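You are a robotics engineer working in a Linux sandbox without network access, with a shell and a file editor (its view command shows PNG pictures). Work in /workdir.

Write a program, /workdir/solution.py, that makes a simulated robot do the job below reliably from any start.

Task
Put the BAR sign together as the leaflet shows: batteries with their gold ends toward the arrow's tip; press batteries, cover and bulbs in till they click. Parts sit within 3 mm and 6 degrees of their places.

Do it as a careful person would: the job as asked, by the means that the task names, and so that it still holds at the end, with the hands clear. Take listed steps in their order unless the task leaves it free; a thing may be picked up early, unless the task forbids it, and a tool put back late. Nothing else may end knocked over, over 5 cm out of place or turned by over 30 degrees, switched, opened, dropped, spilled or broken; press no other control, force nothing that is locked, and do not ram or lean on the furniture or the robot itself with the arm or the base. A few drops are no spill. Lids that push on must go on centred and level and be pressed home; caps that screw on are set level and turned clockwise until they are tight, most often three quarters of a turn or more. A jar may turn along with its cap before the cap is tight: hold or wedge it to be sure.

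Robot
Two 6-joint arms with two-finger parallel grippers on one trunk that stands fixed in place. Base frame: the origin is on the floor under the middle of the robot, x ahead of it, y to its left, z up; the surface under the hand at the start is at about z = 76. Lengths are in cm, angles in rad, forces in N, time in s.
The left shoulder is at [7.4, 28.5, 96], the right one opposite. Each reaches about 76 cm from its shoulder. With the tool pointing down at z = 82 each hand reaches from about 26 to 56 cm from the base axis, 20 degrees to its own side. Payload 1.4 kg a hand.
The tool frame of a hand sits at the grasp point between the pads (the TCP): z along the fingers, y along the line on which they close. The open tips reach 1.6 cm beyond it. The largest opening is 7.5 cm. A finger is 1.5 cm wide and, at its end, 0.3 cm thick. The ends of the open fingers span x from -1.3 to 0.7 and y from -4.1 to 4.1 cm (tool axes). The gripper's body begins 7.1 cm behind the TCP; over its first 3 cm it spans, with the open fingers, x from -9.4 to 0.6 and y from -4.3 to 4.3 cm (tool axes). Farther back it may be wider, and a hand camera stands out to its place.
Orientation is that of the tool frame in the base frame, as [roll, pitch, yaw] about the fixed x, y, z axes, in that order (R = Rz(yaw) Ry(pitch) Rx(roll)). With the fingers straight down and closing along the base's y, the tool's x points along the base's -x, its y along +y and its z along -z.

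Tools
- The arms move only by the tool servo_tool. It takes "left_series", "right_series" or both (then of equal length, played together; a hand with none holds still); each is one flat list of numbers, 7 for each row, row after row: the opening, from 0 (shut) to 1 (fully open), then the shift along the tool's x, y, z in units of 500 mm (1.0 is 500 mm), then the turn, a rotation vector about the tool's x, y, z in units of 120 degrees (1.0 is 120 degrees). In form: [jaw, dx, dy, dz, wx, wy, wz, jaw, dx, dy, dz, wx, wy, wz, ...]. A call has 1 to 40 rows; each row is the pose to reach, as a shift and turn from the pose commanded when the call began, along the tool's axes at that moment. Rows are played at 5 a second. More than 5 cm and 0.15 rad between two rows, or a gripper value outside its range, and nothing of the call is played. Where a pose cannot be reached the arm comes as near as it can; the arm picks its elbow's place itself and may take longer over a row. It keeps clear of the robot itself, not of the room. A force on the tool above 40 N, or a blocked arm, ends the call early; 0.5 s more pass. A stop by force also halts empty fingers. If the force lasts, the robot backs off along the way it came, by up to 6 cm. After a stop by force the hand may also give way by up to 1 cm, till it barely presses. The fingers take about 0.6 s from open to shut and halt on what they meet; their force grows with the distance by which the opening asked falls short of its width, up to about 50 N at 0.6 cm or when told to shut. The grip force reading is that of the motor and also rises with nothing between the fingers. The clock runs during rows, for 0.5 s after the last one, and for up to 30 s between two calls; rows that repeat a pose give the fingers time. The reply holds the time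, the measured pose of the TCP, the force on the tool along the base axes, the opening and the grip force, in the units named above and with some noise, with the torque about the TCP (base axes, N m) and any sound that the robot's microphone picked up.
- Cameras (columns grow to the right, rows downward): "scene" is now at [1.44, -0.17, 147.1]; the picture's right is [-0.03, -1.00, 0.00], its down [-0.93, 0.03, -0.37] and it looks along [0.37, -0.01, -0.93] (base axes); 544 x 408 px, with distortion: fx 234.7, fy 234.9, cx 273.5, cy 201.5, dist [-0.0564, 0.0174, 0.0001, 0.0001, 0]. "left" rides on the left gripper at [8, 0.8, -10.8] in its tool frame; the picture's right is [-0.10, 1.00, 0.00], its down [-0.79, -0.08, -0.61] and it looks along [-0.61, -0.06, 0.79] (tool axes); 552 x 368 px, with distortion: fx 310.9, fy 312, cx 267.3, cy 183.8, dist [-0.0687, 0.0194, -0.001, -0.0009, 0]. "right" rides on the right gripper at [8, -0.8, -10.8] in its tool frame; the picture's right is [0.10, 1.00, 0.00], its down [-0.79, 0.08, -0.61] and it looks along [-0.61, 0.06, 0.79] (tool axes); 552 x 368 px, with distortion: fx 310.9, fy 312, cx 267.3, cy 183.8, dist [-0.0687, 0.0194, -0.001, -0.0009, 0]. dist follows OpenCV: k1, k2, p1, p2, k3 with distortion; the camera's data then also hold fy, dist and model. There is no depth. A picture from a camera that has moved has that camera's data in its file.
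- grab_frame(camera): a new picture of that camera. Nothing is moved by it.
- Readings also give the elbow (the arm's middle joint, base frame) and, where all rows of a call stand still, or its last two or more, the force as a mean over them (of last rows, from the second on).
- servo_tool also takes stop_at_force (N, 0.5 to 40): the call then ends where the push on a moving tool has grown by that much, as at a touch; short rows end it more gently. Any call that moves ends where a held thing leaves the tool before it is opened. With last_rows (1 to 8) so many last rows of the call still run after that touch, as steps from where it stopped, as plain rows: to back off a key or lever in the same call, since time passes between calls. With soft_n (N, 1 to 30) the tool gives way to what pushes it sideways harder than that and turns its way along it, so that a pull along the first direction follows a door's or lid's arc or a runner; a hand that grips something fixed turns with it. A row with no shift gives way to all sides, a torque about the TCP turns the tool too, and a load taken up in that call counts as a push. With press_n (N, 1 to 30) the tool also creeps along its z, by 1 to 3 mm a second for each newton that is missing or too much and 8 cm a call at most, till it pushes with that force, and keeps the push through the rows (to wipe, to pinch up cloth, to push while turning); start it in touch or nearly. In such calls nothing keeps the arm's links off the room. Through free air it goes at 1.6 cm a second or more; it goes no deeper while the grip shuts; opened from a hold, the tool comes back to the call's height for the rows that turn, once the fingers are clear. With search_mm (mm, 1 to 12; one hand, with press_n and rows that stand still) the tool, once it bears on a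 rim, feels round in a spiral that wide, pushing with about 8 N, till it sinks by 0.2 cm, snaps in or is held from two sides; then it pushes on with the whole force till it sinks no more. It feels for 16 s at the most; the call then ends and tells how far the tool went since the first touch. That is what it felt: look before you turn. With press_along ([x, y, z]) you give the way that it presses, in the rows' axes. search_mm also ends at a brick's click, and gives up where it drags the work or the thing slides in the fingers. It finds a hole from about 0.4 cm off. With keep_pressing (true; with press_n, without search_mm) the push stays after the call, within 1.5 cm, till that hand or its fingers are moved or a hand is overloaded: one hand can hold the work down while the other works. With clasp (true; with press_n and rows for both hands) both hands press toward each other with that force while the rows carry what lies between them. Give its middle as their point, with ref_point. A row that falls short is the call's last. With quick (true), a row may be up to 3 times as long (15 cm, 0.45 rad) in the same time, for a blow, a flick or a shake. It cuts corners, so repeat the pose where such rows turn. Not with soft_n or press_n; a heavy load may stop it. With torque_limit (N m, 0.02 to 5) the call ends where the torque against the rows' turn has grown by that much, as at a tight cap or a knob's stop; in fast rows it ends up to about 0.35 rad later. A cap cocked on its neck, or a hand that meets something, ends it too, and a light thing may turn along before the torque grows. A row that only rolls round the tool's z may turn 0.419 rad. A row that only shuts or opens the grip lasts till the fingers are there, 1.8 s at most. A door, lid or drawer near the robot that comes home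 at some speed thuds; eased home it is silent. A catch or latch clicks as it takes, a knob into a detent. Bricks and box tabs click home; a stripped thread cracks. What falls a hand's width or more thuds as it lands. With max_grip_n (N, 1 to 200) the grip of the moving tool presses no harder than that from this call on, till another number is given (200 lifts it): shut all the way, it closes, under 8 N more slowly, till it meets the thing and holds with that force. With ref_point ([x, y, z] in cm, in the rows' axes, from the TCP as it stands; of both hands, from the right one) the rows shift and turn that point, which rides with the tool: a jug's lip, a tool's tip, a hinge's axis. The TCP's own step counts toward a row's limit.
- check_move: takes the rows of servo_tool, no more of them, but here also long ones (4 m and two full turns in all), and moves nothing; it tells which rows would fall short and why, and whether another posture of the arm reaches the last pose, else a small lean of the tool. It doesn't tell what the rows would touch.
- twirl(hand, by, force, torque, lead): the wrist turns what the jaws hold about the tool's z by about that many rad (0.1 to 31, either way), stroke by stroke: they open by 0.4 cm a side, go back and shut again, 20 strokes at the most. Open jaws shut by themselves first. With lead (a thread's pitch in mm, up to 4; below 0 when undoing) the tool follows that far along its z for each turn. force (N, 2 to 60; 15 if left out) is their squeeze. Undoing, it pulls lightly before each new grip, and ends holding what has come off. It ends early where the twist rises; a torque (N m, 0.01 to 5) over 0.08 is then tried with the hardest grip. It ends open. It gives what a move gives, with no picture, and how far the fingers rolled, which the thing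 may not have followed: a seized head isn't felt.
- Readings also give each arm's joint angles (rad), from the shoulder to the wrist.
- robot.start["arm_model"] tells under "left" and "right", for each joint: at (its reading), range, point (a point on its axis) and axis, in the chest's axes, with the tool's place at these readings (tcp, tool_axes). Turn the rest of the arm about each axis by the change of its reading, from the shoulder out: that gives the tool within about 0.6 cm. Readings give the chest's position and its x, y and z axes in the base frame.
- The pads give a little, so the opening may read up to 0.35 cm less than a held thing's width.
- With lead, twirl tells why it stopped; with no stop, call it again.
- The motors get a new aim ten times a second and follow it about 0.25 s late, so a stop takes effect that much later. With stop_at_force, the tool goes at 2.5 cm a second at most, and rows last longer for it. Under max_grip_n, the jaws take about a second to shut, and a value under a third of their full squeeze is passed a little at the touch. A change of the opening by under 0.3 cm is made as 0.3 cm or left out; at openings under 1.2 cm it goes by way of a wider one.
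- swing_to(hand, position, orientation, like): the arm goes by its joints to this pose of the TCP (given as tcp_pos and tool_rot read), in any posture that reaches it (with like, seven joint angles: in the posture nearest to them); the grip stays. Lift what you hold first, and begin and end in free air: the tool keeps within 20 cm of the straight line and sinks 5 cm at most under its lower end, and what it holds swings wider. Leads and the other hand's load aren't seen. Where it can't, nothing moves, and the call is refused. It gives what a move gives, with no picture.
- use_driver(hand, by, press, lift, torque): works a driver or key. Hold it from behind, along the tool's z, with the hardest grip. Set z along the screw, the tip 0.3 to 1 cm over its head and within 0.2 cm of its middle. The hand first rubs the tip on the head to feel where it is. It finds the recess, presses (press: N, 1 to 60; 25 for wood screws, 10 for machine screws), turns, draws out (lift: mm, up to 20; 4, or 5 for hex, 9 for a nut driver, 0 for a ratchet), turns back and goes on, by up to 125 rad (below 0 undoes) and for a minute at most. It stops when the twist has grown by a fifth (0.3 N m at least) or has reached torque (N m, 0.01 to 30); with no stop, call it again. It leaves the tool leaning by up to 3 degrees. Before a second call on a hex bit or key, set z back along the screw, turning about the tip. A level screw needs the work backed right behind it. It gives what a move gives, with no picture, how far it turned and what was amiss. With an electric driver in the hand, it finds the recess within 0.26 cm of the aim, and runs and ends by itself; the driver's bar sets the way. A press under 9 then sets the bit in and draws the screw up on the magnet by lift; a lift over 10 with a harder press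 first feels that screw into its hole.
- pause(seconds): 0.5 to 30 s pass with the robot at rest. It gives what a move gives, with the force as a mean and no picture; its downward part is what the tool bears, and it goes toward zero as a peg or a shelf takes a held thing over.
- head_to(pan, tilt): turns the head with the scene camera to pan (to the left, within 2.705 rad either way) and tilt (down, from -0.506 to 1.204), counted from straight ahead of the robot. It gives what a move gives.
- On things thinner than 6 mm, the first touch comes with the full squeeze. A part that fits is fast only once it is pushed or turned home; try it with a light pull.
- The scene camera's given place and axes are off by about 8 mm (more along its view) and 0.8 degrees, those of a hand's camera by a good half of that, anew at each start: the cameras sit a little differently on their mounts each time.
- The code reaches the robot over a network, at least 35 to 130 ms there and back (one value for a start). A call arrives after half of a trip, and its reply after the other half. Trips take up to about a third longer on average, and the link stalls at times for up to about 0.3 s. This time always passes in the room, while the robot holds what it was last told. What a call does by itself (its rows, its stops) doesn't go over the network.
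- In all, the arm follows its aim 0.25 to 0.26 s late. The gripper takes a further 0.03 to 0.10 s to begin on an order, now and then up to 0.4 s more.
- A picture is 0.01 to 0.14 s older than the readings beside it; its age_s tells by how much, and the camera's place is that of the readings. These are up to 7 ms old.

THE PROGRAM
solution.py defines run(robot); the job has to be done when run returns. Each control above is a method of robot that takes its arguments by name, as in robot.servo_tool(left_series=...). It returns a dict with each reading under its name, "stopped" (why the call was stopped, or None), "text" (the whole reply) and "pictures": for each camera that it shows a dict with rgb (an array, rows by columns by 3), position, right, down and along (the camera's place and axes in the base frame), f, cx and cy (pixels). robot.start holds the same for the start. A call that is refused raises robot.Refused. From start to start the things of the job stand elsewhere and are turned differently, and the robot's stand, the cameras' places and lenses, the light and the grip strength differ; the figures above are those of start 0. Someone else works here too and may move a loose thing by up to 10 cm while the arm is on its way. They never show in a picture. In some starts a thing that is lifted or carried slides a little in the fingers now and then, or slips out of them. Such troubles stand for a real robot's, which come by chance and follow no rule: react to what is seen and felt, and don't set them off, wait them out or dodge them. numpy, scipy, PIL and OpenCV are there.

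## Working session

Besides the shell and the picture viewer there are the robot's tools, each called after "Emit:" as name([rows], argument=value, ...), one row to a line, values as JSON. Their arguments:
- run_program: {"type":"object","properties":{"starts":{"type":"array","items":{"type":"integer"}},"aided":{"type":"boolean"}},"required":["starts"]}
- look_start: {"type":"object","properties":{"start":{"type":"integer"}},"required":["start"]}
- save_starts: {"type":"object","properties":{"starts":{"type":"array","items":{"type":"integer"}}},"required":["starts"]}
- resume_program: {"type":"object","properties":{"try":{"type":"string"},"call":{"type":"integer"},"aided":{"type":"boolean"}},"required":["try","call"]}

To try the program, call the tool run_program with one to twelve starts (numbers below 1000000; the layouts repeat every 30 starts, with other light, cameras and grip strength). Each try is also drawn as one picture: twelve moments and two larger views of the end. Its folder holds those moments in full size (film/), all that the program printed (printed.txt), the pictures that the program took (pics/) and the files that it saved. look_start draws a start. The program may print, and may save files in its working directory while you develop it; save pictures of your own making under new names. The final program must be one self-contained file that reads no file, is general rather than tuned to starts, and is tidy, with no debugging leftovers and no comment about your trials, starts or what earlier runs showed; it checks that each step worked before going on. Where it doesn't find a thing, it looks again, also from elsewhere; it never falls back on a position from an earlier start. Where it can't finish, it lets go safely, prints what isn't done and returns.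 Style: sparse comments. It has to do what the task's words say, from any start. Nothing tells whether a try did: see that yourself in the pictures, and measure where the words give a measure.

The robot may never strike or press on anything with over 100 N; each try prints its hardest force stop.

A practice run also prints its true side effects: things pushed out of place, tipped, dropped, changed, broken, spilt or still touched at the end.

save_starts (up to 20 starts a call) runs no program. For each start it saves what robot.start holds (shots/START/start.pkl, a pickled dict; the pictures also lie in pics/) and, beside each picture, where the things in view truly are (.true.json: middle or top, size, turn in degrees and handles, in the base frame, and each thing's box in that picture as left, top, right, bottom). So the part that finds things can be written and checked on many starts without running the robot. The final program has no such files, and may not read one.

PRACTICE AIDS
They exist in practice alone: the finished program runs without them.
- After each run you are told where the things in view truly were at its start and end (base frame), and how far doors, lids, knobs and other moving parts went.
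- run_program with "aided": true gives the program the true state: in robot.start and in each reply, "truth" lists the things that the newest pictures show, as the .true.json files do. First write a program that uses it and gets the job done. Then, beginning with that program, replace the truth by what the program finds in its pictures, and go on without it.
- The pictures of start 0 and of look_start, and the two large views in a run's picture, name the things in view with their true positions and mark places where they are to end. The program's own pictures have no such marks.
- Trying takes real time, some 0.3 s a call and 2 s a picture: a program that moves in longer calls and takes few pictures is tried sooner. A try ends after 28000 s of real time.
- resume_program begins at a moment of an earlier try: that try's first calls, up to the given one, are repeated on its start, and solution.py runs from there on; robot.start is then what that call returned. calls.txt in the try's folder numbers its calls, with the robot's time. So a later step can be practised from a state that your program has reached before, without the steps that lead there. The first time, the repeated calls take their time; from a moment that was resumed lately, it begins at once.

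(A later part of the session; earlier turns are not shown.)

```bash
cd /workdir && ls && wc -l src/*.py && cat t65.py && cat src/d_kit.py
```

```text
b1.pkl
b2.pkl
ba.pkl
ba.py
bl.py
build.sh
bulbs.pkl
cal.py
calls.py
cam.py
col.py
dev.py
e1.py
e2.py
e3.py
e4.py
ed.py
fba.py
kin.py
lag.pkl
lib.py
log.sh
o1
o1.txt
o2
o2.txt
obs.py
p1.py
pba.py
pics
runs
shots
solution.py
src
src_bak_030
start0
sumry.py
t1.py
t10.py
t11.py
t12.py
t13.py
t14.py
t15.py
t16.py
t17.py
t18.py
t19.py
t2.py
t20.py
t21.py
t22.py
t23.py
t24.py
t25.py
t26.py
t27.py
t28.py
t29.py
t3.py
t30.py
t31.py
t32.py
t33.py
t34.py
t35.py
t36.py
t37.py
t38.py
t39.py
t4.py
t40.py
t41.py
t42.py
t43.py
t44.py
t45.py
t46.py
t47.py
t48.py
t49.py
t5.py
t50.py
t51.py
t52.py
t6.py
t60.py
t61.py
t62.py
t63.py
t64.py
t65.py
t7.py
t8.py
t9.py
tools.py
truths.py
v
v.py
view.py
x.py
x2.py
xlib.py
xr.py
  125 src/a_geometry.py
  323 src/b_pictures.py
   50 src/c_hand.py
  319 src/d_kit.py
  261 src/e_arm.py
  197 src/f_room.py
  152 src/g_plan.py
  418 src/h_job.py
 1845 total
from v import *
P,S=load('032_start30'); j=job_of(S,348)
b=[p for p in j.loose if p.name=='white bulb'][0]; print(show(b.pose))
seat=[s for n,s in SEATS if n=='white bulb'][2]
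for yaw in range(0,360,30):
  for place in ((51.8,-3.1),(40,-8),(58,-12)):
    b.pose=level((*place,77.2+1.25 if place[0]>41 else 77.25),yaw*DEG)@pose(R=rot(Y*76*DEG))
    t=time.time(); w=Planner.plan(j,b,seat); note=''
    if w and not w[4]:
        stops=j.stops(b); c=j.set_downs(w[1],b,stops,w[2])[0]+j.onward(b,seat,stops); note=show(stops[c.argmin()])+f' onward {j.onward(b,seat,stops[[c.argmin()]])}'
    print(yaw,place,w and f'{w[0]:.1f} {w[1].side} tilt {tl(w[3])} hold {tl(w[2][0])} direct {w[4]}',note,f'{time.time()-t:.1f}s',flush=True)
# ---------------------------------------------------------------- the kit
# The sign's frame: x toward the arrow's tip, y toward the letters' tops, z up from the board.

TABLE, BOARD_HEIGHT, TRAY_TOP = 76.0, 1.2, 1.8
FACE, RIM, FRAME_TOP, SOCKET_TOP, HOLDER_TOP = 1.9, 2.69, 2.456, 3.135, 3.28
OUTLINE = np.array([(-17.6, -7.08), (7.7, -7.08), (7.7, -11.02), (18.12, 0), (7.7, 11.02), (7.7, 7.08), (-17.6, 7.08)])
HOLDER, SLOTS = -13.27, (1.49, -1.49)
FRAMES = {'B': -5.8, 'A': -0.41, 'R': 4.99}
SOCKETS = {'white': [(0, 5), (10.2, 0), (0, -5)], 'yellow': [(9.6, 6), (-8.5, 5), (15, 0), (9.6, -6), (-8.5, -5)]}
ALL_SOCKETS = SOCKETS['white'] + SOCKETS['yellow']
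SEATS = [('battery', pose((HOLDER, v, 2.78))) for v in SLOTS] + [('cover', pose((HOLDER, 0, FACE + 1.04)))]
SEATS += [('tile ' + letter, pose((u, 0, FACE + 0.86))) for letter, u in FRAMES.items()]
SEATS += [(colour + ' bulb', pose((u, v, SOCKET_TOP + 1.77))) for colour in SOCKETS for u, v in SOCKETS[colour]]
LETTERS = {
    'B': [[(-1.16, 0.12), (0.32, 0.12), (0.72, 0.34), (0.91, 0.78), (0.91, 1.16), (0.72, 1.6), (0.32, 1.8), (-1.16, 1.8),
           (-1.16, -1.8), (0.42, -1.8), (0.93, -1.55), (1.15, -1.12), (1.15, -0.58), (0.93, -0.15), (0.32, 0.12)]],
    'A': [[(-1.26, -1.81), (0, 1.81), (1.26, -1.81)], [(-0.86, -0.71), (0.86, -0.71)]],
    'R': [[(-1.15, -1.84), (-1.15, 1.8), (0.41, 1.8), (0.88, 1.57), (1.1, 1.11), (1.1, 0.61), (0.88, 0.17), (0.41, -0.08),
           (-1.15, -0.08)], [(0.05, -0.08), (1.15, -1.84)]],
}


def grid(*values):
    return np.array(list(itertools.product(*values)), float)


def tube(axis, heights, radius, n=8):
    """Points on a cylinder, and their normals."""
    out = np.array([rot(axis * angle) @ Y for angle in np.arange(n) * 2 * np.pi / n])
    return np.vstack([h * axis + radius * out for h in heights]), np.tile(out, (len(heights), 1))


def box_marks(colour, half):
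    sides, rim = [], []
    for k, a, t in itertools.product(range(3), (-1, 1), (-0.8, 0, 0.8)):
        along, first, second = np.roll(np.eye(3), -k, 0) * [[1], [a], [1]]
        sides += [((along * t + first + second * u) * half, first) for u in (-0.8, 0, 0.8)]
        for b, angle in itertools.product((-1, 1), (0.3, 0.785, 1.27)):
            rim.append(((along * t + first + b * second) * half, first * np.cos(angle) + b * second * np.sin(angle)))
    return [Mark('on', colour, *zip(*sides)), Mark('around', colour, *zip(*rim))]


class Board:
    """The green mat with the bulbs' tray. Its origin is the middle of its top."""
    pose, half = None, np.array([38.5, 15.0, BOARD_HEIGHT / 2])
    tray = block((14, -13.6, 0), (36, -3.8, TRAY_TOP))
    screen = [tray]
    holes = grid((16, 22, 28, 34), (-11.6, -5.8), [TRAY_TOP])
    backdrop = [block((-70, 18, 4), (70, 40, 30)), block((-40, 16, -2), (26, 40, 4)), block((11.7, 16.2, -2), (27.6, 40, 13.5))]
    sign_room = block((-38.5, -14, 0), (9, 15, 6))
    solid = [block(-half * (1, 1, 2), half * (1, 1, 0)), tray]
    solid += [block(p - (0.3, 0.15, 0), p + (0.3, 0.15, 0.3)) for p in grid((-32.3, -29.3, -23.7, -20.7), (-12.6, -10.8), [0])]

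    def __init__(self):
        _, inside, _, out = (np.vstack(column) for column in zip(*loop('', rectangle(0, 38.5, 15, 0), 1, 3)))
        tray = grid(np.linspace(15, 35, 6), (-12.8, -8.7, -4.6), [TRAY_TOP])
        self.marks = [Mark('on', 'green', inside - 0.9 * out, Z), Mark('off', 'green', inside + 0.9 * out, Z),
                      Mark('on', 'green', inside - 2.5 * out, Z), Mark('off', 'green', tray, Z)]

    def edges(self, eye):
        tray = placed(self.tray[0], lambda eye: box_edges('wood', self.tray[1], 0, eye, 0.6), eye)
        return loop('green', rectangle(0, 38.5, 15, 0), 1, 1.0) + tray


class Sign:
    pose, sure = None, False

    def __init__(self, parts):
        self.parts = parts
        self.fittings = [block((u - 0.9, v - 0.9, FACE), (u + 0.9, v + 0.9, SOCKET_TOP)) for u, v in ALL_SOCKETS]
        self.fittings += [block((u - 0.2, -2.6, FACE), (u + 0.2, 2.6, HOLDER_TOP)) for u in (HOLDER - 2.76, HOLDER + 2.76)]
        self.frames = [block((-8.45, v - 0.2, FACE), (7.63, v + 0.2, FRAME_TOP)) for v in (-2.94, 2.94)]
        self.frames += [block((u - 0.2, -3, FACE), (u + 0.2, 3, FRAME_TOP)) for u in (-8.24, -3.1, 2.29, 7.43)]
        for a, b in zip(OUTLINE, np.roll(OUTLINE, -1, 0)):
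            wall = level(np.r_[(a + b) / 2, RIM / 2], heading(b - a))
            self.fittings.append((wall, np.array([norm(b - a) / 2, 0.12, RIM / 2])))
        self.floors = [block((-17.6, -7.08, 0), (10, 7.08, FACE)), block((-8.45, -3.14, 0), (7.63, 3.14, FRAME_TOP)),
                       block((HOLDER - 2.96, -2.6, 0), (HOLDER + 2.96, 2.6, 2.06)),
                       (level((12.5, 0, FACE / 2), np.pi / 4), np.array([3.9, 3.9, FACE / 2]))]
        self.solid = self.fittings + self.floors
        self.solid += [block((HOLDER + u - 0.25, -2.55, 0), (HOLDER + u + 0.25, 2.55, 2.85)) for u in (-1.6, 1.6)]
        _, rim, _, out = (np.vstack(column) for column in zip(*loop('', np.c_[OUTLINE, np.full(7, FACE)], 1, 1.5)))
        sockets = np.c_[ALL_SOCKETS, np.full(8, 2.6)]
        holder = grid(HOLDER + np.array([-2, 0, 2]), (-1.8, 0, 1.8), [2.3])
        self.marks = [Mark('on', 'red', rim - 1.1 * out + 0.3 * Z, Z), Mark('off', 'red', rim + 1.1 * out + 0.5 * Z, Z),
                      Mark('off', 'red', np.vstack([sockets, holder]), Z)]

    @property
    def screen(self):
        return self.fittings + [box for part in self.parts if part.fitted for box in carried(part.seat, part.screen)]

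    def socket_edges(self, top, eye):
        near, steep = unit((eye - top) * (1, 1, 0)), unit(eye - top)[2]
        edges = [arc('on red', top + (FACE - SOCKET_TOP) * Z, Z, near, 0.966)]
        if steep < 0.55:
            edges += placed(pose(top), lambda eye: drum_edges('hole', Z, FACE - SOCKET_TOP, 0, 0.966, eye, []), eye)
        for part in self.parts:
            if part.fitted and norm(part.seat[:2, 3] - top[:2]) < 1:
                return edges + placed(part.seat, part.globe, eye)
        return edges + [arc('on red', top, Z, -near, 0.966), arc('hole', top, Z, -near, 0.62, n=6)] * int(steep > 0.3)

    def edges(self, eye):
        slabs = {part.name: part for part in self.parts if part.fitted and isinstance(part, Slab)}
        edges = loop('bright', rectangle(FRAMES['A'], 8.04, 3.14, FRAME_TOP))
        for letter, u in FRAMES.items():
            edges += [] if 'tile ' + letter in slabs else loop('bright', rectangle(u, 2.235, 2.736, FRAME_TOP), -1)
        for s in () if 'cover' in slabs else (-1, 1):
            z = FACE if s * eye[1] > 2.59 else 2.06
            edges.append(line('on red', (HOLDER - 2.5, s * 2.59, z), (HOLDER + 2.5, s * 2.59, z), s * Y))
            z = FACE if s * (eye[0] - HOLDER) > 2.96 else HOLDER_TOP
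            edges.append(line('on red', (HOLDER + s * 2.96, -2.5, z), (HOLDER + s * 2.96, 2.5, z), s * X))
        for part in slabs.values():
            edges += trimmed(placed(part.seat, part.edges, eye), lambda P: P[:, 2] > FRAME_TOP + 0.15)
        edges = trimmed(edges, lambda P: unit(eye - P)[:, 2] > 0.3) + loop('ridge', np.c_[OUTLINE, np.full(7, RIM)])
        return edges + [edge for u, v in ALL_SOCKETS for edge in self.socket_edges(np.array([u, v, SOCKET_TOP]), eye)]


class Part:
    """A loose part.

    rests are the ways it can lie on a surface, stances those in which it is set down, and twins the turns that
    leave it looking the same. entry is its height above the seat where it may first touch; below caught it is in.
    holds are tool poses in the part's frame, each with the width that it spans and a cost; skewed ones are good
    enough only for fetching it. rolls are turns that the closing fingers may give it.
    """
    pose, seat, axis, sure, clicks, tips = None, None, None, False, True, True
    twins, skewed, faces, rolls, leans, homes = [np.eye(4)], [], [], [], [0], np.zeros((0, 4, 4))
    room, relay, blur = 1.6, 5.0, 0.06
    spread, play = (0.1, 0.1, 0.15, 0.4, 0.4, 0.3), np.array([0.04, 0.1, 0.06, 0.22, 0.15, 0.22])

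    @property
    def fitted(self):
        return self.seat is not None

    @property
    def solid(self):
        return [(np.eye(4), self.half)]

    @property
    def screen(self):
        return [(np.eye(4), self.half)] if self.fitted else [(B, half + 0.16) for B, half in self.solid]

    @property
    def rests(self):
        return [level(Z * self.half[2], yaw) for yaw in np.arange(16) * np.pi / 8]

    @property
    def stances(self):
        return self.rests

    @property
    def hull(self):
        return np.vstack([apply(B, grid(*[np.linspace(-1, 1, 3 + 2 * (h > 2)) for h in half[:2]], (-1, 1)) * half)
                          for B, half in self.solid])

    def tidy(self, T):
        """Of the poses that look the same, the most upright."""
        return T

    def pinched(self, grip):
        """What closing fingers make of the part's pose in the tool's frame: they centre it and square it up."""
        square = min((s * grip[:3, k] for k in self.faces for s in (-1, 1)), key=lambda axis: -axis[1], default=Y)
        return pose(grip[:3, 3] * (1, 0, 1), rot(np.cross(square, Y)) @ grip[:3, :3])

    def unspun(self, T, before):
        """The pose without any spin about a round part's own axis since before, for no picture shows that."""
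        if self.axis is None:
            return T
        old, new = before[:3, self.axis], T[:3, self.axis]
        return pose(T[:3, 3], rot(unit(np.cross(old, new)) * np.arccos(np.clip(old @ new, -1, 1))) @ before[:3, :3])

    @staticmethod
    def awkwardness(turns):
        return np.array([25 * (1 - T[2, 2]) for T in turns])


class Slab(Part):
    faces, leans = [0, 1], np.array([0, -12, 12, -24, 24]) * DEG

    def __init__(self):
        self.holds = self.pinches([0], range(0, 71, 5))
        self.skewed = self.pinches([-30, -20, -15, -10, -5, 5, 10, 15, 20, 30], range(20, 71, 5))

    @property
    def stances(self):
        return self.rests[:16 // len(self.twins)]

    def pinches(self, twists, tilts):
        """Holds from each side, with the fingertips short of the middle by slide and above the bottom by foot."""
        holds = []
        for side, twist, tilt, foot in itertools.product(range(4 // len(self.twins)), twists, tilts, (0.55, 0.85, 1.15)):
            length, width, height = self.half[[side % 2, 1 - side % 2, 2]]
            turn, skew = hand_turn(0, tilt * DEG), abs(np.tan(twist * DEG))
            for slide in np.unique(np.minimum([0, 0.8, 1.6, length] if not twist else [0, length], length - 0.6 - width * skew)):
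                ahead = max(0.75, 1.5 - tilt / 45)
                behind = min(0.5 + (2 * height - foot) * np.tan(tilt * DEG), length - slide - width * skew)
                span = 2 * width / np.cos(twist * DEG) + skew * (ahead + behind)
                across = np.tan(twist * DEG) * (behind - ahead) / 2
                hand = pose((-turn[0] @ (0.1, 0, 1.0), across, foot - height - turn[2] @ (0.74, 0, TIP)), turn)
                cost = 0.5 * slide ** 2 + (foot / height) ** 3 + (tilt / 45) ** 2 + (twist / 11) ** 2
                cost += 8 * np.exp((span - FULL) / 0.3)
                if span < FULL - 0.45:
                    holds.append((level((0, 0, 0), side * np.pi / 2) @ level(-slide * X, twist * DEG) @ hand, span, cost))
        return holds


class Battery(Part):
    """Its x axis points to the gold end."""
    name, colour, half, axis = 'battery', 'blue', np.array([2.5, 0.715, 0.715]), 0
    entry, caught = 1.25, 0.7
    twins = [pose(R=rot(X * roll * DEG)) for roll in range(-27, 28, 3)]
    holds = [(hand_turn(way, tilt * DEG), depth) for way in (0, np.pi) for tilt in (0, 10, 20, 30) for depth in (0.35, 0.5)]
    holds = [(pose((-turn[0] @ (0.1, 0, 1.0), 0, -depth - turn[2] @ (0.74, 0, TIP)), turn),
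              1.43, 6 * (0.5 - depth) + 8 * turn[0, 2] ** 2) for turn, depth in holds]

    def __init__(self):
        rim, out = tube(X, (-2, -0.8, 0.5), 0.715, 16)
        self.marks = [Mark('on', 'blue', *tube(X, (-2.1, -1.3, -0.4, 0.5), 0.6)), Mark('around', 'blue', rim, out),
                      Mark('off', 'blue', [(-3.4, 0, 0), (1.6, 0, 0.5), (2, 0, 0.5)], Z, 0.5),
                      Mark('on', 'gold', *tube(X, (1.4, 1.9), 0.5), 0.4)]

    def edges(self, eye):
        band = arc('blue', 0.96 * X, X, unit(eye * (0, 1, 1)), 0.715, 1.1)[:3] + (np.tile(X, (8, 1)),)
        return (drum_edges('blue', X, -2.5, 0.96, 0.715, eye, [-1]) + [band] +
                drum_edges('crease', X, 0.96, 2.31, 0.715, eye, [1]))

    def tidy(self, T):
        return T @ pose(R=rot(X * np.arctan2(-T[2, 1], T[2, 2])))

    def pinched(self, grip):
        return pose(grip[:3, 3] * (1, 0, 1), rot(np.cross(grip[:3, 0], grip[:3, 0] * (1, 0, 1))) @ grip[:3, :3])


class Cover(Slab):
    name, colour, half = 'cover', 'black', np.array([3.33, 2.95, 1.04])
    entry, caught = 1.4, 1.1
    twins = [np.eye(4), level((0, 0, 0), np.pi)]

    def __init__(self):
        super().__init__()
        self.marks = box_marks('black', self.half)

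    def edges(self, eye):
        return box_edges('black', self.half, 0.04, eye)


class Tile(Slab):
    half, clicks = np.array([2.2, 2.7, 0.86]), False
    entry, caught = FRAME_TOP - FACE, 0.28
    solid = [block(-half, half + 0.25 * Z)]

    def __init__(self, letter, colour):
        super().__init__()
        self.name, self.colour = 'tile ' + letter, colour
        strokes = [(np.r_[a, 0.82], np.r_[b, 0.82]) for stroke in LETTERS[letter] for a, b in zip(stroke, stroke[1:])]
        spine = np.vstack([line('', a, b, Z, 0.1)[1] for a, b in strokes])
        sides = [line('', a, b, s * unit(np.cross(b - a, Z)), 0.3)[1:] for a, b in strokes for s in (-1, 1)]
        P, along, out = (np.vstack(column) for column in zip(*sides))
        alone = norm((P + 0.5 * out)[:, None] - spine).min(1) > 0.44
        self.flanks = P[alone], along[alone], out[alone]
        bare = grid(np.linspace(-1.85, 1.85, 7), np.linspace(-2.35, 2.35, 8), [0.86])
        bare = bare[norm(bare[:, None] - spine).min(1) > 0.55]
        faces, rim = box_marks(colour, self.half - 0.05)
        upright = np.abs(faces.normals[:, 2]) < 0.5
        letter = spine[::4] + 0.15 * Z
        self.marks = [Mark('on', colour, bare, Z), Pattern(letter, bare) if colour == 'teal' else Pattern(bare, letter), rim,
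                      Mark('on', colour, faces.points[upright], faces.normals[upright], 0.4)]

    def edges(self, eye):
        edges = box_edges(self.colour, self.half, 0.2, eye)
        if eye[2] > 2:
            P, along, side = self.flanks
            out = unit(np.cross(along, eye - P))
            out *= np.sign((out * side).sum(1))[:, None]
            out = np.where(out[:, 2:] < 0, side, out)
            edges.append(('bright' if self.colour == 'teal' else 'hole', P + 0.295 * out, along, out))
        return edges


class Bulb(Part):
    """Its origin is the globe's centre; the stem points along -z."""
    COLLAR, FOOT = -1.77, -2.82
    half, axis, tips = np.array([1.25, 1.25, -FOOT]), 2, False
    entry, caught = 1.05, 0.8
    spread, relay, blur = (0.03, 0.03, 0.06, 0.4, 0.4, 0.25), 7.0, 0.12
    solid = [block((-1.1, -1.1, -1.1), (1.1, 1.1, 1.25)), block((-0.7, -0.7, FOOT), (0.7, 0.7, -1.1))]
    play = np.array([0.04, 0.06, 0.06, 0.24, 0.15, 0.24])
    rolls = [pose(R=rot(angle * axis)) for angle in (0.18, -0.18, 0.4, -0.4) for axis in (X, Y)]
    screen = [(np.eye(4), 1.25), block((-0.85, -0.85, FOOT), (0.85, 0.85, -1.3))]
    rests = [level(Z * -FOOT)] + [level(Z * 1.25, yaw) @ pose(R=rot(Y * 76 * DEG)) for yaw in np.arange(12) * np.pi / 6]
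    twins = [level((0, 0, 0), yaw) for yaw in np.arange(24) * np.pi / 12]
    homes = np.array([pose(hole + 1.77 * Z) for hole in Board.holes])
    holds = [(pose(R=hand_turn(0, tilt * DEG)) @ pose((0.2, 0, -0.6)), 2.5, (tilt / 35) ** 2) for tilt in range(0, 56, 5)]
    skewed = [(pose(R=hand_turn(0, tilt * DEG)) @ pose((0.2, 0, -0.6)), 2.5, 10) for tilt in range(65, 126, 10)]

    def __init__(self, colour):
        self.name, self.colour = colour + ' bulb', colour
        out = np.array([rot(Z * 2.4 * i) @ rot(Y * np.arccos(1 - (i + 0.5) / 40)) @ Z for i in range(80)])
        self.marks = [Mark('on', colour, 1.1 * out[:64:2], out[:64:2]), Mark('around', colour, 1.25 * out, out),
                      Mark('on', 'dark', *tube(Z, [-1.6], 0.85, 12), 0.3)]

    @property
    def stances(self):
        """One that has fallen over may have to be laid down another way round before it can be stood up."""
        return self.rests if self.pose is None or slant(self.pose) > 0.8 else self.rests[:1]

    def globe(self, eye):
        return ball_edges('pale' if self.colour == 'white' else self.colour, 1.24 if self.fitted else 1.225, eye)

    def edges(self, eye):
        base = drum_edges('dark', Z, self.COLLAR, -1.15, 0.855, eye, [-1])
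        base += drum_edges('crease', Z, self.FOOT + 0.15, self.COLLAR - 0.3, 0.57, eye, [])
        base += drum_edges('crease', Z, self.FOOT, self.COLLAR, 0.46, eye, [-1])[2:]
        return self.globe(eye) + trimmed(base, lambda P: norm(np.cross(P, unit(P - eye))) > 1.35)

    def tidy(self, T):
        return pose(T[:3, 3]) if slant(T) < 0.15 else T @ level((0, 0, 0), heading(-Z @ T[:3, :3]))
```

```bash
cd /workdir && cat src/g_plan.py
```

```text
# ---------------------------------------------------------------- choosing grips

NEVER, HOVER = 1e3, 3.5 * Z


class Planner(Room):
    """Chooses arms, holds and stopping places. Costs are sums of small risks; NEVER marks what cannot be done."""
    shunned = ()

    def costs(self, arm, tools, openings, boxes, spare):
        """The cost of standing at each tool pose, from the arm's stretch and the hand's nearness to the boxes."""
        shape, tools = tools.shape[:-2], tools.reshape(-1, 4, 4)
        openings, cost = np.broadcast_to(openings, shape).ravel(), np.full(len(tools), NEVER)
        live = np.flatnonzero(norm((tools[:, :3, 3] - 20 * tools[:, :3, 2] - arm.base)[:, :2]) < 57)
        if len(live):
            margin = arm.inverse(shifted(tools[live], HOVER))[1]
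            live, margin = live[margin > spare], margin[margin > spare]
            cost[live] = 20 * np.maximum(0.55 - margin, 0) ** 2 + 6 * np.exp(-margin / 0.06)
        for opening in np.unique(openings[live]):
            mine, balls = live[openings[live] == opening], hand_points(opening)
            P = balls[:, :3] @ tools[mine, :3, :3].transpose(0, 2, 1) + tools[mine, None, :3, 3]
            radius = np.broadcast_to(balls[:, 3] + 0.5 * (balls[:, 3] > 0), P.shape[:2])
            owner = np.broadcast_to(np.arange(len(mine))[:, None], P.shape[:2])
            P, radius, owner = P.reshape(-1, 3), radius.ravel(), owner.ravel()
            order = np.argsort(P[:, 2] - radius)
            P, radius, owner = P[order], radius[order], owner[order]
            bottom = P[:, 2] - radius
            for B, half in boxes:
                low = np.searchsorted(bottom, B[2, 3] + np.abs(B[2, :3]) @ half + 1)
                gaps, near = np.full(len(mine), 9.0), clearance(P[:low], [(B, half)], 4.2) - radius[:low]
                np.minimum.at(gaps, owner[:low][near < 1], near[near < 1])
                cost[mine] += np.where(gaps > 0.04, 5 * np.exp(-np.maximum(gaps, 0) / 0.2), NEVER)
        for failed in self.shunned:
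            cost += 5 * np.exp(-np.square((tools - failed)[:, :3] * (4, 4, 4, 0.7)).sum((1, 2)))
        return cost.reshape(shape)

    def least(self, arm, places, turns, extra, holds, room, boxes, spare=0.015):
        """For each place and hold, the least cost over the turns of the part, and the tool pose that gives it."""
        tools = places[:, None, None] @ np.array(turns)[None, None] @ np.array([hold[0] for hold in holds])[None, :, None]
        openings = np.minimum(np.round(np.array([[hold[1] + room] for hold in holds]) * 4) / 4, FULL)
        cost = self.costs(arm, tools, openings, boxes, spare) + extra
        best = cost.argmin(2)
        i, j = np.indices(best.shape)
        return cost[i, j, best], tools[i, j, best]

    def grasps(self, arm, part, holds, boxes):
        """Cost and tool pose of picking the part up where it lies, for each hold."""
        cost, tools = self.least(arm, part.pose[None], part.twins, part.awkwardness(part.twins), holds, part.room, boxes)
        return cost[0], tools[0]

    def seatings(self, arm, part, seat, holds):
        """Cost and tool pose of putting the part in its seat, for each hold. A hold not yet taken needs more margin."""
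        room, spare = (0.1, 0.06) if len(arm.load) else (0.6, 0.14)
        cost, tools = self.least(arm, (self.sign.pose @ seat)[None], part.twins, part.awkwardness(part.twins), holds, room,
                                 self.boxes(part), spare)
        return cost[0] + (np.arccos(-tools[0, :, 2, 2]) / (28 * DEG)) ** 4, tools[0]

    def stops(self, part, aside=False):
        """Free, level places where the part can be set down, in all its turns: between the arms, or aside."""
        columns = np.arange(18, 43, 4) if aside else np.arange(-16, 13, 4)
        places = apply(self.board.pose, grid(columns, (-31, -26, -21, -10, -5), [0]))
        ground, ring = self.ground(part), grid(*[np.linspace(-1, 1, 9) * (norm(part.half[:2]) + 1.2)] * 2, [0])
        under = ground(places[:, None] + ring)
        places[:, 2] = under.max(1)
        places = places[(np.ptp(under, axis=1) < 0.05) & (under.max(1) < TABLE + BOARD_HEIGHT + 0.1) & (places[:, 0] > 32)]
        return np.array([shifted(stance, p) for p in places for stance in part.stances]).reshape(-1, 4, 4)

    def onward(self, part, seat, stops):
        """What it costs to pick the part up at each stop and seat it."""
        total, holds, boxes = np.full(len(stops), NEVER), part.holds, self.boxes(part)
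        turns = [twin for twin in part.twins if twin[2, 2] > 0.9999]
        for arm in self.arms:
            cost = self.seatings(arm, part, seat, holds)[0] + [hold[2] for hold in holds]
            best = [i for i in np.argsort(cost)[:4] if cost[i] < NEVER]
            if best:
                picking = self.least(arm, stops, turns, 0, [holds[i] for i in best], part.room, boxes)[0]
                total = np.minimum(total, (picking + cost[best]).min(1))
        return np.minimum(total, 25 + 0.2 * norm(stops[:, :2, 3] - (38, 0)))

    def set_downs(self, arm, part, stops, hold):
        """Cost and tool pose of setting the part down at each stop; it may be let go leaning."""
        leans = [pose(R=rot(hold[0][:3, 1] * lean)) for lean in part.leans]
        leans = [shifted(T, Z * (-part.half[2] - apply(T, part.hull)[:, 2].min())) for T in leans]
        turns = [twin @ lean for lean in leans for twin in part.twins if twin[2, 2] > 0.9999]
        extra = np.repeat(np.square(part.leans) * 30, len(turns) // len(leans))
        cost, tools = self.least(arm, stops, turns, extra, [hold], part.room, self.boxes(part))
        return cost[:, 0], tools[:, 0]

    def pickups(self, part, *ignored):
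        """Ways to pick the part up, as (cost, arm, hold, tool pose), cheapest first."""
        holds, boxes, ways = part.holds + part.skewed, self.boxes(part, *ignored), []
        for arm in self.arms:
            grasps = zip(holds, *self.grasps(arm, part, holds, boxes))
            ways += [(cost + hold[2], arm, hold, tool) for hold, cost, tool in grasps if cost < NEVER]
        return sorted(ways, key=lambda way: way[0])

    def plan(self, part, seat):
        """The best way to pick the part up, followed by whether it is then seated or only handed on."""
        pickups, stops, ways, sides = self.pickups(part), self.stops(part), [], {}
        for arm in self.arms:
            mine = [way for way in pickups if way[1] is arm][:600]
            if mine:
                seating = self.seatings(arm, part, seat, [way[2] for way in mine])[0]
                ways += [(way[0] + cost, *way[1:], True) for way, cost in zip(mine, seating)]
        if pickups and len(stops) and min(way[0] for way in ways) > part.relay:
            onward = self.onward(part, seat, stops)
            for way in pickups:
                sides.setdefault((way[1], *np.round(way[2][0][:3, 1] / 1.5)), []).append(way)
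            ways += [(cost + part.relay + (self.set_downs(arm, part, stops, hold)[0] + onward).min(), arm, hold, tool, False)
                     for side in sides.values() for cost, arm, hold, tool in side[:2]]
        best = min(ways, key=lambda way: way[0], default=None)
        return best if best and best[0] < NEVER else None

    def blockers(self, part):
        """The fewest loose parts that keep the hand from a good grip on this one."""
        others = [other for other in self.loose if other is not part and other.pose is not None]
        choices = []
        for cost, arm, hold, tool in self.pickups(part, *others)[:150]:
            opening = min(hold[1] + part.room, FULL)
            near = [other for other in others if arm.gaps(tool[None], carried(other.pose, other.solid), opening)[0] < 0.8]
            choices.append((cost + 3 * len(near), near))
        return min(choices, key=lambda choice: choice[0], default=(0, []))[1]

    @staticmethod
    def stretch(arm, T):
        """How hard a slab is to reach at this pose: its distance, and more if it does not face the arm."""
        out = T[:3, 3] - arm.base
        return norm(out[:2]) + 3 * abs((heading(T[:3, 0]) - heading(out) + np.pi / 4) % (np.pi / 2) - np.pi / 4)

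    def nudge(self, arm, part):
        """A sideways push that turns and draws a slab toward the arm: the shut hand's pose before it, and its shift."""
        centre, out, options = part.pose[:3, 3], unit((part.pose[:3, 3] - arm.base) * (1, 1, 0)), []
        hands = grid(heading(out) + np.arange(-2, 3) * 0.26, (0.35, 0.55, 0.75, 0.9, 1.05), (-np.pi / 2, 0, np.pi / 2), (1, 1.5))
        for side, end, veer in itertools.product(range(4), (-1, -0.5, 0, 0.5, 1), (-0.45, 0, 0.45)):
            face = part.pose @ level((0, 0, 0), side * np.pi / 2)
            spot = apply(face, (-part.half[side % 2], end * (part.half[1 - side % 2] - 1.0), 0))
            inward = unit(face[:3, 0] * (1, 1, 0))
            push, lever = 1.8 * rot(Z * veer) @ inward, np.cross(Z, spot - centre) / 2.7
            slide = np.linalg.solve(np.eye(3) + np.outer(lever, lever), push)
            after = pose(centre + slide, rot(Z * (lever @ slide) / 2.7) @ part.pose[:3, :3])
            gain = self.stretch(arm, part.pose) - self.stretch(arm, after) - max(slide @ out, 0)
            for way, tilt, roll, gap in hands if gain > 0.15 else []:
                turn = hand_turn(way, tilt, roll)
                start = pose(spot - gap * inward - turn @ (0.2, 0, 1.3), turn)
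                options.append((start, push + (gap - 0.45) * inward, tilt ** 2 + gap - 8 * gain))
        if not options:
            return None, None
        starts, shifts, cost = (np.array(column) for column in zip(*options))
        ends = np.array([shifted(T, shift) for T, shift in zip(starts, shifts)])
        cost += self.costs(arm, starts, 0, self.boxes(), 0.05) + self.costs(arm, ends, 0, self.boxes(part), 0.05)
        return (starts[cost.argmin()], shifts[cost.argmin()]) if cost.min() < NEVER / 2 else (None, None)
```

```bash
cd /workdir && cat src/h_job.py
```

```text
# ---------------------------------------------------------------- the job

class Job(Planner):
    """While a part is held, grip is its pose in the tool's frame."""
    arm = part = grip = anchors = width = place = None

    def prepare(self):
        for arm in self.arms:
            arm.measure_mount()
        pic = self.find_board()
        self.find_sign(pic)
        self.survey(pic)
        for arm in self.arms:
            if not (self.calibrate(arm) or self.calibrate(arm)):
                raise Trouble(f'the {arm.side} hand does not see the sign')

    # -------- finding parts

    def sightings(self, part, pic):
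        homes = self.board.pose @ part.homes
        homes = homes[self.vacant(part, pic, homes)]
        for _, T in search(pic, part, homes, (0, 0, 0, 0.3, 0.3, 0), 8):
            yield homes[norm(homes[:, :3, 3] - T[:3, 3]).argmin()]
        yield from (T for _, T in self.hunt(part, pic))

    def survey(self, pic):
        for part in self.parts[::-1]:
            if part.pose is None:
                part.pose = next(self.sightings(part, pic), None)

    def view(self, place, back, side=1):
        """A picture of a place from the nearer hand. Far out, the hand rolls so that its camera still looks from above."""
        for arm in sorted(self.arms, key=lambda arm: norm(arm.base - place)):
            way, roll = heading(place - arm.base), side * arm.outward * 1.3
            turns = [hand_turn(way, tilt * DEG, roll * (tilt > 25)) for tilt in range(10, 56, 5)]
            goal = arm.first_reached([pose(place, turn) @ pose(-back * Z) for turn in turns])
            if goal is not None:
                self.use(arm)
                arm.travel(goal, self.boxes())
                return arm.picture()
        return None

    def adopt(self, part, fit):
        part.sure = bool(fit)
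        if fit:
            part.pose = part.tidy(fit.pose)
        return part.sure

    def spot(self, part, pic, within):
        return self.adopt(part, self.fit_part(part, pic, part.pose, within))

    def inspect(self, part):
        pictures = ((self.view(part.pose[:3, 3], back, side), within) for back, side, within in ((10, 1, 3.5), (15, -1, 8)))
        fits = (self.fit_part(part, pic, part.pose, within) for pic, within in pictures if pic)
        return self.adopt(part, best_fit(filter(None, fits), 0.66, 14, 0.85))

    def locate(self, part):
        """Makes sure of a part's pose; looks for it all over the table if it is not where it was."""
        if part.sure or part.pose is not None and self.inspect(part):
            return
        part.pose = None
        for part.pose in list(self.sightings(part, self.scene()))[:4]:
            if self.inspect(part):
                return
        part.pose = None
        raise Trouble(f'the {part.name} is not in sight')

    def review(self):
        """Looks over the table and the sign for things that are no longer where they were."""
        pic = self.scene()
        self.find_sign(pic)
        covered = any(part.fitted and part.name == 'cover' for part in self.parts)
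        for part in self.parts:
            part.sure = False
            if part.pose is None or covered and part.name == 'battery':
                continue
            if climb(pic, part, part.pose, np.array([0, 0, 0.05, 0.5, 0.5, 0.1]) * (0.3 if part.fitted else 1))[0] < 0.55:
                part.pose = part.seat = None
        self.survey(pic)

    # -------- taking and holding

    def hover(self, part, arm, tool, opening):
        """Sees the part from above a tool pose, and moves that pose along with it."""
        self.use(arm)
        arm.travel(shifted(tool, HOVER), self.boxes(), opening)
        before = part.pose
        if not self.spot(part, arm.picture(), 1.5):
            raise Trouble(f'the {part.name} is not where it was')
        now = min((part.pose @ twin for twin in part.twins), key=lambda T: norm(between(before, T)))
        return (now @ inv(before) if isinstance(part, Slab) else pose(now[:3, 3] - before[:3, 3])) @ tool

    def approach(self, part, arm, hold, tool):
        """Hovers over the part until the hand is in line with it; changes the hold if the planned one turns out poor."""
        for _ in range(4):
            aimed, moved = tool, self.hover(part, arm, tool, min(hold[1] + part.room, FULL))
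            (cost,), (tool,) = self.grasps(arm, part, [hold], self.boxes(part))
            if cost > 12:
                ways = [way for way in self.pickups(part) if way[1] is arm]
                if not ways:
                    return None, None
                _, _, hold, tool = min(ways, key=lambda way: way[0] + 3 * norm(between(moved, way[3]) * (6, 6, 6, 1, 1, 1)))
            if norm(between(aimed, tool) * (6, 6, 6, 1, 1, 1)) < 1:
                break
        return hold, tool

    def descend(self, arm, tool):
        self.shunned += (tool,)
        arm.straight(shifted(tool, 2.8 * Z), shifted(tool, 0.5 * Z), shifted(tool, 0.25 * Z), tool, step=0.8)
        if arm.tool[2, 3] > tool[2, 3] + 0.15:
            arm.straight(shifted(tool, min(arm.tool[2, 3] - tool[2, 3], 0.4) * -Z))
        if arm.tool[2, 3] > tool[2, 3] + 0.45:
            raise Trouble('a finger met something')

    def take(self, part, arm, hold, tool):
        """Picks the part up; False if, seen from close by, it offers no grip."""
        hold, tool = self.approach(part, arm, hold, tool)
        if hold is None:
            return False
        self.descend(arm, tool)
        seen = inv(arm.tool) @ part.pose
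        arm.grip(0)
        if not 0.7 * hold[1] < arm.width < hold[1] + 0.8:
            raise Trouble(f'the {part.name} was missed')
        self.arm, self.part, self.width, part.sure = arm, part, arm.width, False
        self.grip = part.pinched(seen)
        self.anchors = [self.grip]
        arm.load = apply(self.grip, part.hull)
        arm.rise(3.5)
        self.fit_held(arm.picture(), pose(self.grip[:3, 3], seen[:3, :3]))
        self.anchors, self.shunned = [self.grip], self.shunned[:-1]
        return True

    def holding(self):
        return self.part is not None and self.arm.width > 0.6 * self.width

    def fit_held(self, pic, *others):
        """Measures how the part sits in the fingers. The anchors, grips trusted before, fill in what the picture can't tell."""
        arm, part, tool = self.arm, self.part, self.arm.tool
        if not self.holding():
            raise Trouble(f'the {part.name} slipped out')
        screens = self.screens(part) + carried(self.sign.pose, self.sign.frames)

        def fits(grips, play):
            for grip, reaches in itertools.product(grips, ([4, 3, 2, 2], [10, 7, 4, 3, 2, 2])):
                fit = Fit(pic, tool @ grip, part.edges, play, reaches, screens, tool @ pose(grip[:3, 3]))
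                fit.grip = part.unspun(inv(tool) @ fit.pose, self.grip)
                fit.slip = min(norm(between(anchor, fit.grip) * (2, 2, 2, 1, 1, 1)) for anchor in self.anchors)
                fit.score -= 8 * fit.slip
                if clearance(PADS, carried(fit.grip, part.solid)).min() < 0:
                    yield fit

        known = [*self.anchors, *others, *(self.anchors[0] @ roll for roll in part.rolls)]
        fit = best_fit(fits(known, part.play * (1 if others else 0.5)), 0.66, 10, 0.8)
        if not fit or fit.slip > 0.4:
            steps = grid([0], np.arange(-3, 4) * 0.15, [0], np.arange(-3, 4) * 0.4, [0], np.arange(-3, 4) * 0.4)
            middle = pose(self.grip[:3, 3])
            poses = tool @ middle @ np.array([motion(d) for d in steps]) @ inv(middle) @ self.grip
            grips = [inv(tool) @ T for _, T in search(pic, part, poses, [0.06] * 3 + [0.2] * 3, 4, 0.5)]
            fit = best_fit(fits(known + grips, part.play * 1.3), 0.55, 0)
        if fit and fit.count >= 10:
            self.grip, self.width = fit.grip, arm.width
            self.anchors = [fit.grip] * int(fit.slip > 0.4) + self.anchors
        part.pose = tool @ self.grip
        arm.load = apply(self.grip, part.hull)
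        return fit

    def carry(self, place):
        self.part.pose = None
        self.arm.travel(place @ inv(self.grip), self.boxes())

    def glide(self, place, *heights, step=2.5):
        self.arm.straight(*(shifted(place, height * Z) @ inv(self.grip) for height in heights), step=step)

    def drop_grip(self):
        self.part.pose, self.arm.load = self.arm.tool @ self.grip, np.zeros((0, 3))
        self.arm = self.part = self.grip = None

    def release(self):
        arm = self.arm
        arm.push(-Z)
        arm.grip(self.width + self.part.room / 2)
        self.drop_grip()
        arm.rise(4)
        arm.grip(FULL)
        return arm.picture()

    def set_down(self, seat=None):
        """Puts the held part where it can best be taken to its seat from, or else aside."""
        arm, part = self.arm, self.part
        if not self.sign.sure:
            self.find_sign(self.scene())
        for lift, aside in itertools.product((0, 0.35, 0.8), (seat is None, seat is not None)):
            stops = self.stops(part, aside)
            cost, tools = self.set_downs(arm, part, shifted(stops, lift * Z), (inv(self.grip), self.width))
            if len(stops) and cost.min() < NEVER:
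                break
        else:
            raise Trouble(f'there is no place for the {part.name}')
        place = tools[(cost if seat is None else cost + self.onward(part, seat, stops)).argmin()] @ self.grip
        self.carry(shifted(place, 2 * Z))
        self.fit_held(arm.picture())
        self.glide(place, 1.2, -0.35, step=0.25)
        self.spot(part, self.release(), 2.0)

    # -------- making room

    def turn(self, part):
        """Nudges a slab that lies too far out to be gripped as it is turned."""
        arm = min(self.arms, key=lambda arm: norm(arm.base - part.pose[:3, 3]))
        tool, shift = self.nudge(arm, part) if isinstance(part, Slab) else (None, None)
        if tool is None:
            return False
        tool = self.hover(part, arm, tool, 0)
        self.descend(arm, tool)
        part.sure = False
        arm.straight(shifted(tool, shift), step=0.25)
        arm.straight(shifted(tool, 0.6 * shift))
        arm.rise(4)
        self.shunned = self.shunned[:-1]
        return True

    def free(self, part, *freeing):
        """Makes a part easier to grip by setting aside what is in the way, or by turning it."""
        blockers = [other for other in self.blockers(part) if other not in freeing]
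        if not blockers and self.turn(part):
            return
        apart = {other: norm(other.pose[:3, 3] - part.pose[:3, 3])
                 for other in self.loose if other.pose is not None and other not in (part, *freeing)}
        for other in blockers or [other for other in sorted(apart, key=apart.get) if apart[other] < 15]:
            self.locate(other)
            ways = self.pickups(other)
            if ways and self.take(other, *ways[0][1:]):
                return self.set_down()
            return self.free(other, part, *freeing)
        raise Trouble(f'the {part.name} cannot be gripped')

    # -------- seating

    def observe(self, seat, tracking=True):
        """Looks at the held part and the sign in one picture; returns the part's offset from the seat."""
        pic = self.arm.picture()
        self.fit_held(pic)
        fit = self.fit_target(self.sign, self.arm, pic)
        if not fit and not tracking:
            fit = self.fit_target(self.sign, self.arm, pic, rough=True)
            self.sign.sure = bool(fit)
            if not fit:
                raise Trouble('the sign is not where it was')
        if fit:
            self.move_sign(fit.pose)
            self.place = fit.pose @ seat
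        return self.part.pose[:3, 3] - self.place[:3, 3]

    def line_up(self, seat, aside):
        """Brings the held part to just over its seat, looking after each move."""
        for _ in range(4):
            rough = norm((self.part.pose - self.place)[:2, 3]) > 0.6
            self.glide(shifted(self.place, aside), self.part.entry + 1.6, self.part.entry + (1.3 if rough else 0.6))
            if norm((self.observe(seat) - aside)[:2]) < 0.27 and not rough:
                break

    def regrip(self, lift):
        """Lets the held part settle where it is, and takes it a little higher up."""
        arm = self.arm
        for _ in range(2):
            arm.push(-Z)
        arm.grip(self.width + 0.5)
        arm.straight(shifted(arm.tool, lift * Z))
        arm.grip(0)

    def press(self):
        """Presses the held part harder and harder, and anew in case the fingertips bore the push; tells whether it clicked."""
        arm = self.arm
        for lift in (0, 0.3, 0.1):
            if lift:
                self.regrip(lift)
            for force in range(9, 34, 6):
                arm.push(-force * Z)
                if 'snap' in arm.heard:
                    return True
                if arm.astray or arm.force[2] > 26 + 20 * lift:
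                    break
        return False

    def insert(self, seat):
        """Lowers the held part into its seat. The camera judges distance least well, so further tries vary that."""
        arm, part = self.arm, self.part
        self.carry(shifted(self.sign.pose @ seat, HOVER))
        self.observe(seat, tracking=False)
        arm.heard = ''
        for attempt, vary in enumerate(part.blur * np.array([0, 0, -1, 1, 0, -1.7, 1.7, 0])):
            aside = vary * unit((part.pose - arm.tool @ arm.mount)[:3, 3] * (1, 1, 0))
            self.line_up(seat, aside)
            self.glide(shifted(self.place, aside), part.entry + 0.35, part.entry + 0.05, part.entry - 0.3)
            arm.push(-4 * Z, arm.aim)
            off = self.observe(seat)
            inside = off[2] < part.caught + 0.03 * attempt and norm(off[:2]) < 0.6
            if 'snap' in arm.heard or inside and (not part.clicks or self.press()):
                return self.release()
            arm.rise(part.entry + 1.6 - off[2] + 2 * inside)
            if inside:
                break
        raise Trouble(f'the {part.name} does not go in')

    def seated(self, part, seat, arm, pic):
        """Whether the picture shows the part in its seat; None if it can't tell."""
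        sign = self.fit_target(self.sign, arm, pic)
        place = (sign.pose if sign else self.sign.pose) @ seat
        screens = self.screens(part) + carried(self.sign.pose, self.sign.frames)
        fits = (Fit(pic, place, part.edges, part.spread, reaches, screens) for reaches in ([4, 3, 2, 2], [12, 8, 5, 3, 2]))
        fit = best_fit(fits, 0.6, 20, 0.85)
        if not fit:
            return None
        off = between(place, fit.pose)
        return norm(off[3:]) < 0.3 and norm(off[:3]) < 5 * DEG

    def advance(self, name, seat):
        """Brings a part one step nearer to its seat; tells whether it is there."""
        place = (self.sign.pose @ seat)[:3, 3]

        def effort(part):
            return NEVER if part.pose is None else norm(part.pose[:3, 3] - place) + 4 * part.pose[0, 3] - 60 * part.sure

        choices = sorted((part for part in self.loose if part.name == name), key=effort)
        for part in choices[:2]:
            self.locate(part)
            for other in self.loose:
                if not (other.sure or other.pose is None or len(other.homes)) and norm(other.pose[:2, 3] - part.pose[:2, 3]) < 18:
                    self.inspect(other)
            way = self.plan(part, seat)
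            if way:
                break
        else:
            self.free(choices[0])
            return False
        _, arm, hold, tool, direct = way
        planned = tuple(self.seatings(arm, part, seat, [hold])[1]) if direct else ()
        if not self.take(part, arm, hold, tool):
            return False
        (cost,), (tool,) = self.seatings(arm, part, seat, [(inv(self.grip), self.width)])
        self.shunned += planned
        if cost > (NEVER / 2 if direct else part.relay):
            self.set_down(seat)
            return False
        seat = inv(self.sign.pose) @ tool @ self.grip
        pic = self.insert(seat)
        part.pose = self.sign.pose @ seat
        if part.clicks or self.seated(part, seat, arm, pic):
            part.seat, self.shunned = seat, ()
        return part.fitted

    def empty_hands(self, name=None, seat=None):
        """Gets the hands up and empty after a step that failed. A part of the given name is kept near its seat."""
        for arm in self.arms:
            arm.regain()
            if arm is self.arm and not self.holding():
                self.drop_grip()
            if arm is not self.arm and arm.opening == 0:
                arm.grip(arm.width + 1 if arm.width > 0.5 else 0)
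            if arm.gaps(arm.tool[None], self.boxes(self.part), arm.width)[0] < 2:
                arm.rise(3)
        if self.part:
            self.set_down(seat if self.part.name == name else None)

    def install(self, name, seat):
        upset = False
        for _ in range(18):
            try:
                if upset:
                    self.empty_hands(name, seat)
                    self.review()
                upset = False
                if self.advance(name, seat):
                    return
            except SETBACKS as trouble:
                print(f'Trying again: {trouble}.')
                upset = True
        raise Trouble(f'the {name} is not in its place')

    def unfilled(self, seats):
        filled = [part.seat for part in self.parts if part.fitted]
        return [(name, seat) for name, seat in seats if not any(norm((other - seat)[:3, 3]) < 0.7 for other in filled)]

    def assemble(self):
        """Follows the leaflet, and looks the sign over before the cover hides the batteries and again at the end."""
        self.prepare()
        for seats in (SEATS[:2], SEATS):
            for _ in range(3):
                for name, seat in self.unfilled(seats):
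                    self.install(name, seat)
                self.review()
                if not self.unfilled(seats):
                    break

    def withdraw(self):
        """Leaves the hands empty and clear; a part that can't be taken anywhere is lowered where it is."""
        for attempt in range(4):
            try:
                if self.holding() and attempt > 1:
                    hull = apply(self.arm.tool, self.arm.load)
                    self.arm.straight(shifted(self.arm.tool, Z * (self.ground(self.part)(hull) - hull[:, 2]).max()))
                    self.release()
                self.empty_hands()
                return self.use(None)
            except SETBACKS as trouble:
                print(f'While withdrawing: {trouble}.')


def run(robot):
    job = Job(robot)
    try:
        job.assemble()
    except (*SETBACKS, robot.Refused) as trouble:
        print(f'Giving up: {trouble}.')
    job.withdraw()
    missing = [part.name for part in job.loose]
    print('Not done: ' + ', '.join(missing) if missing else 'The sign is assembled.')
```

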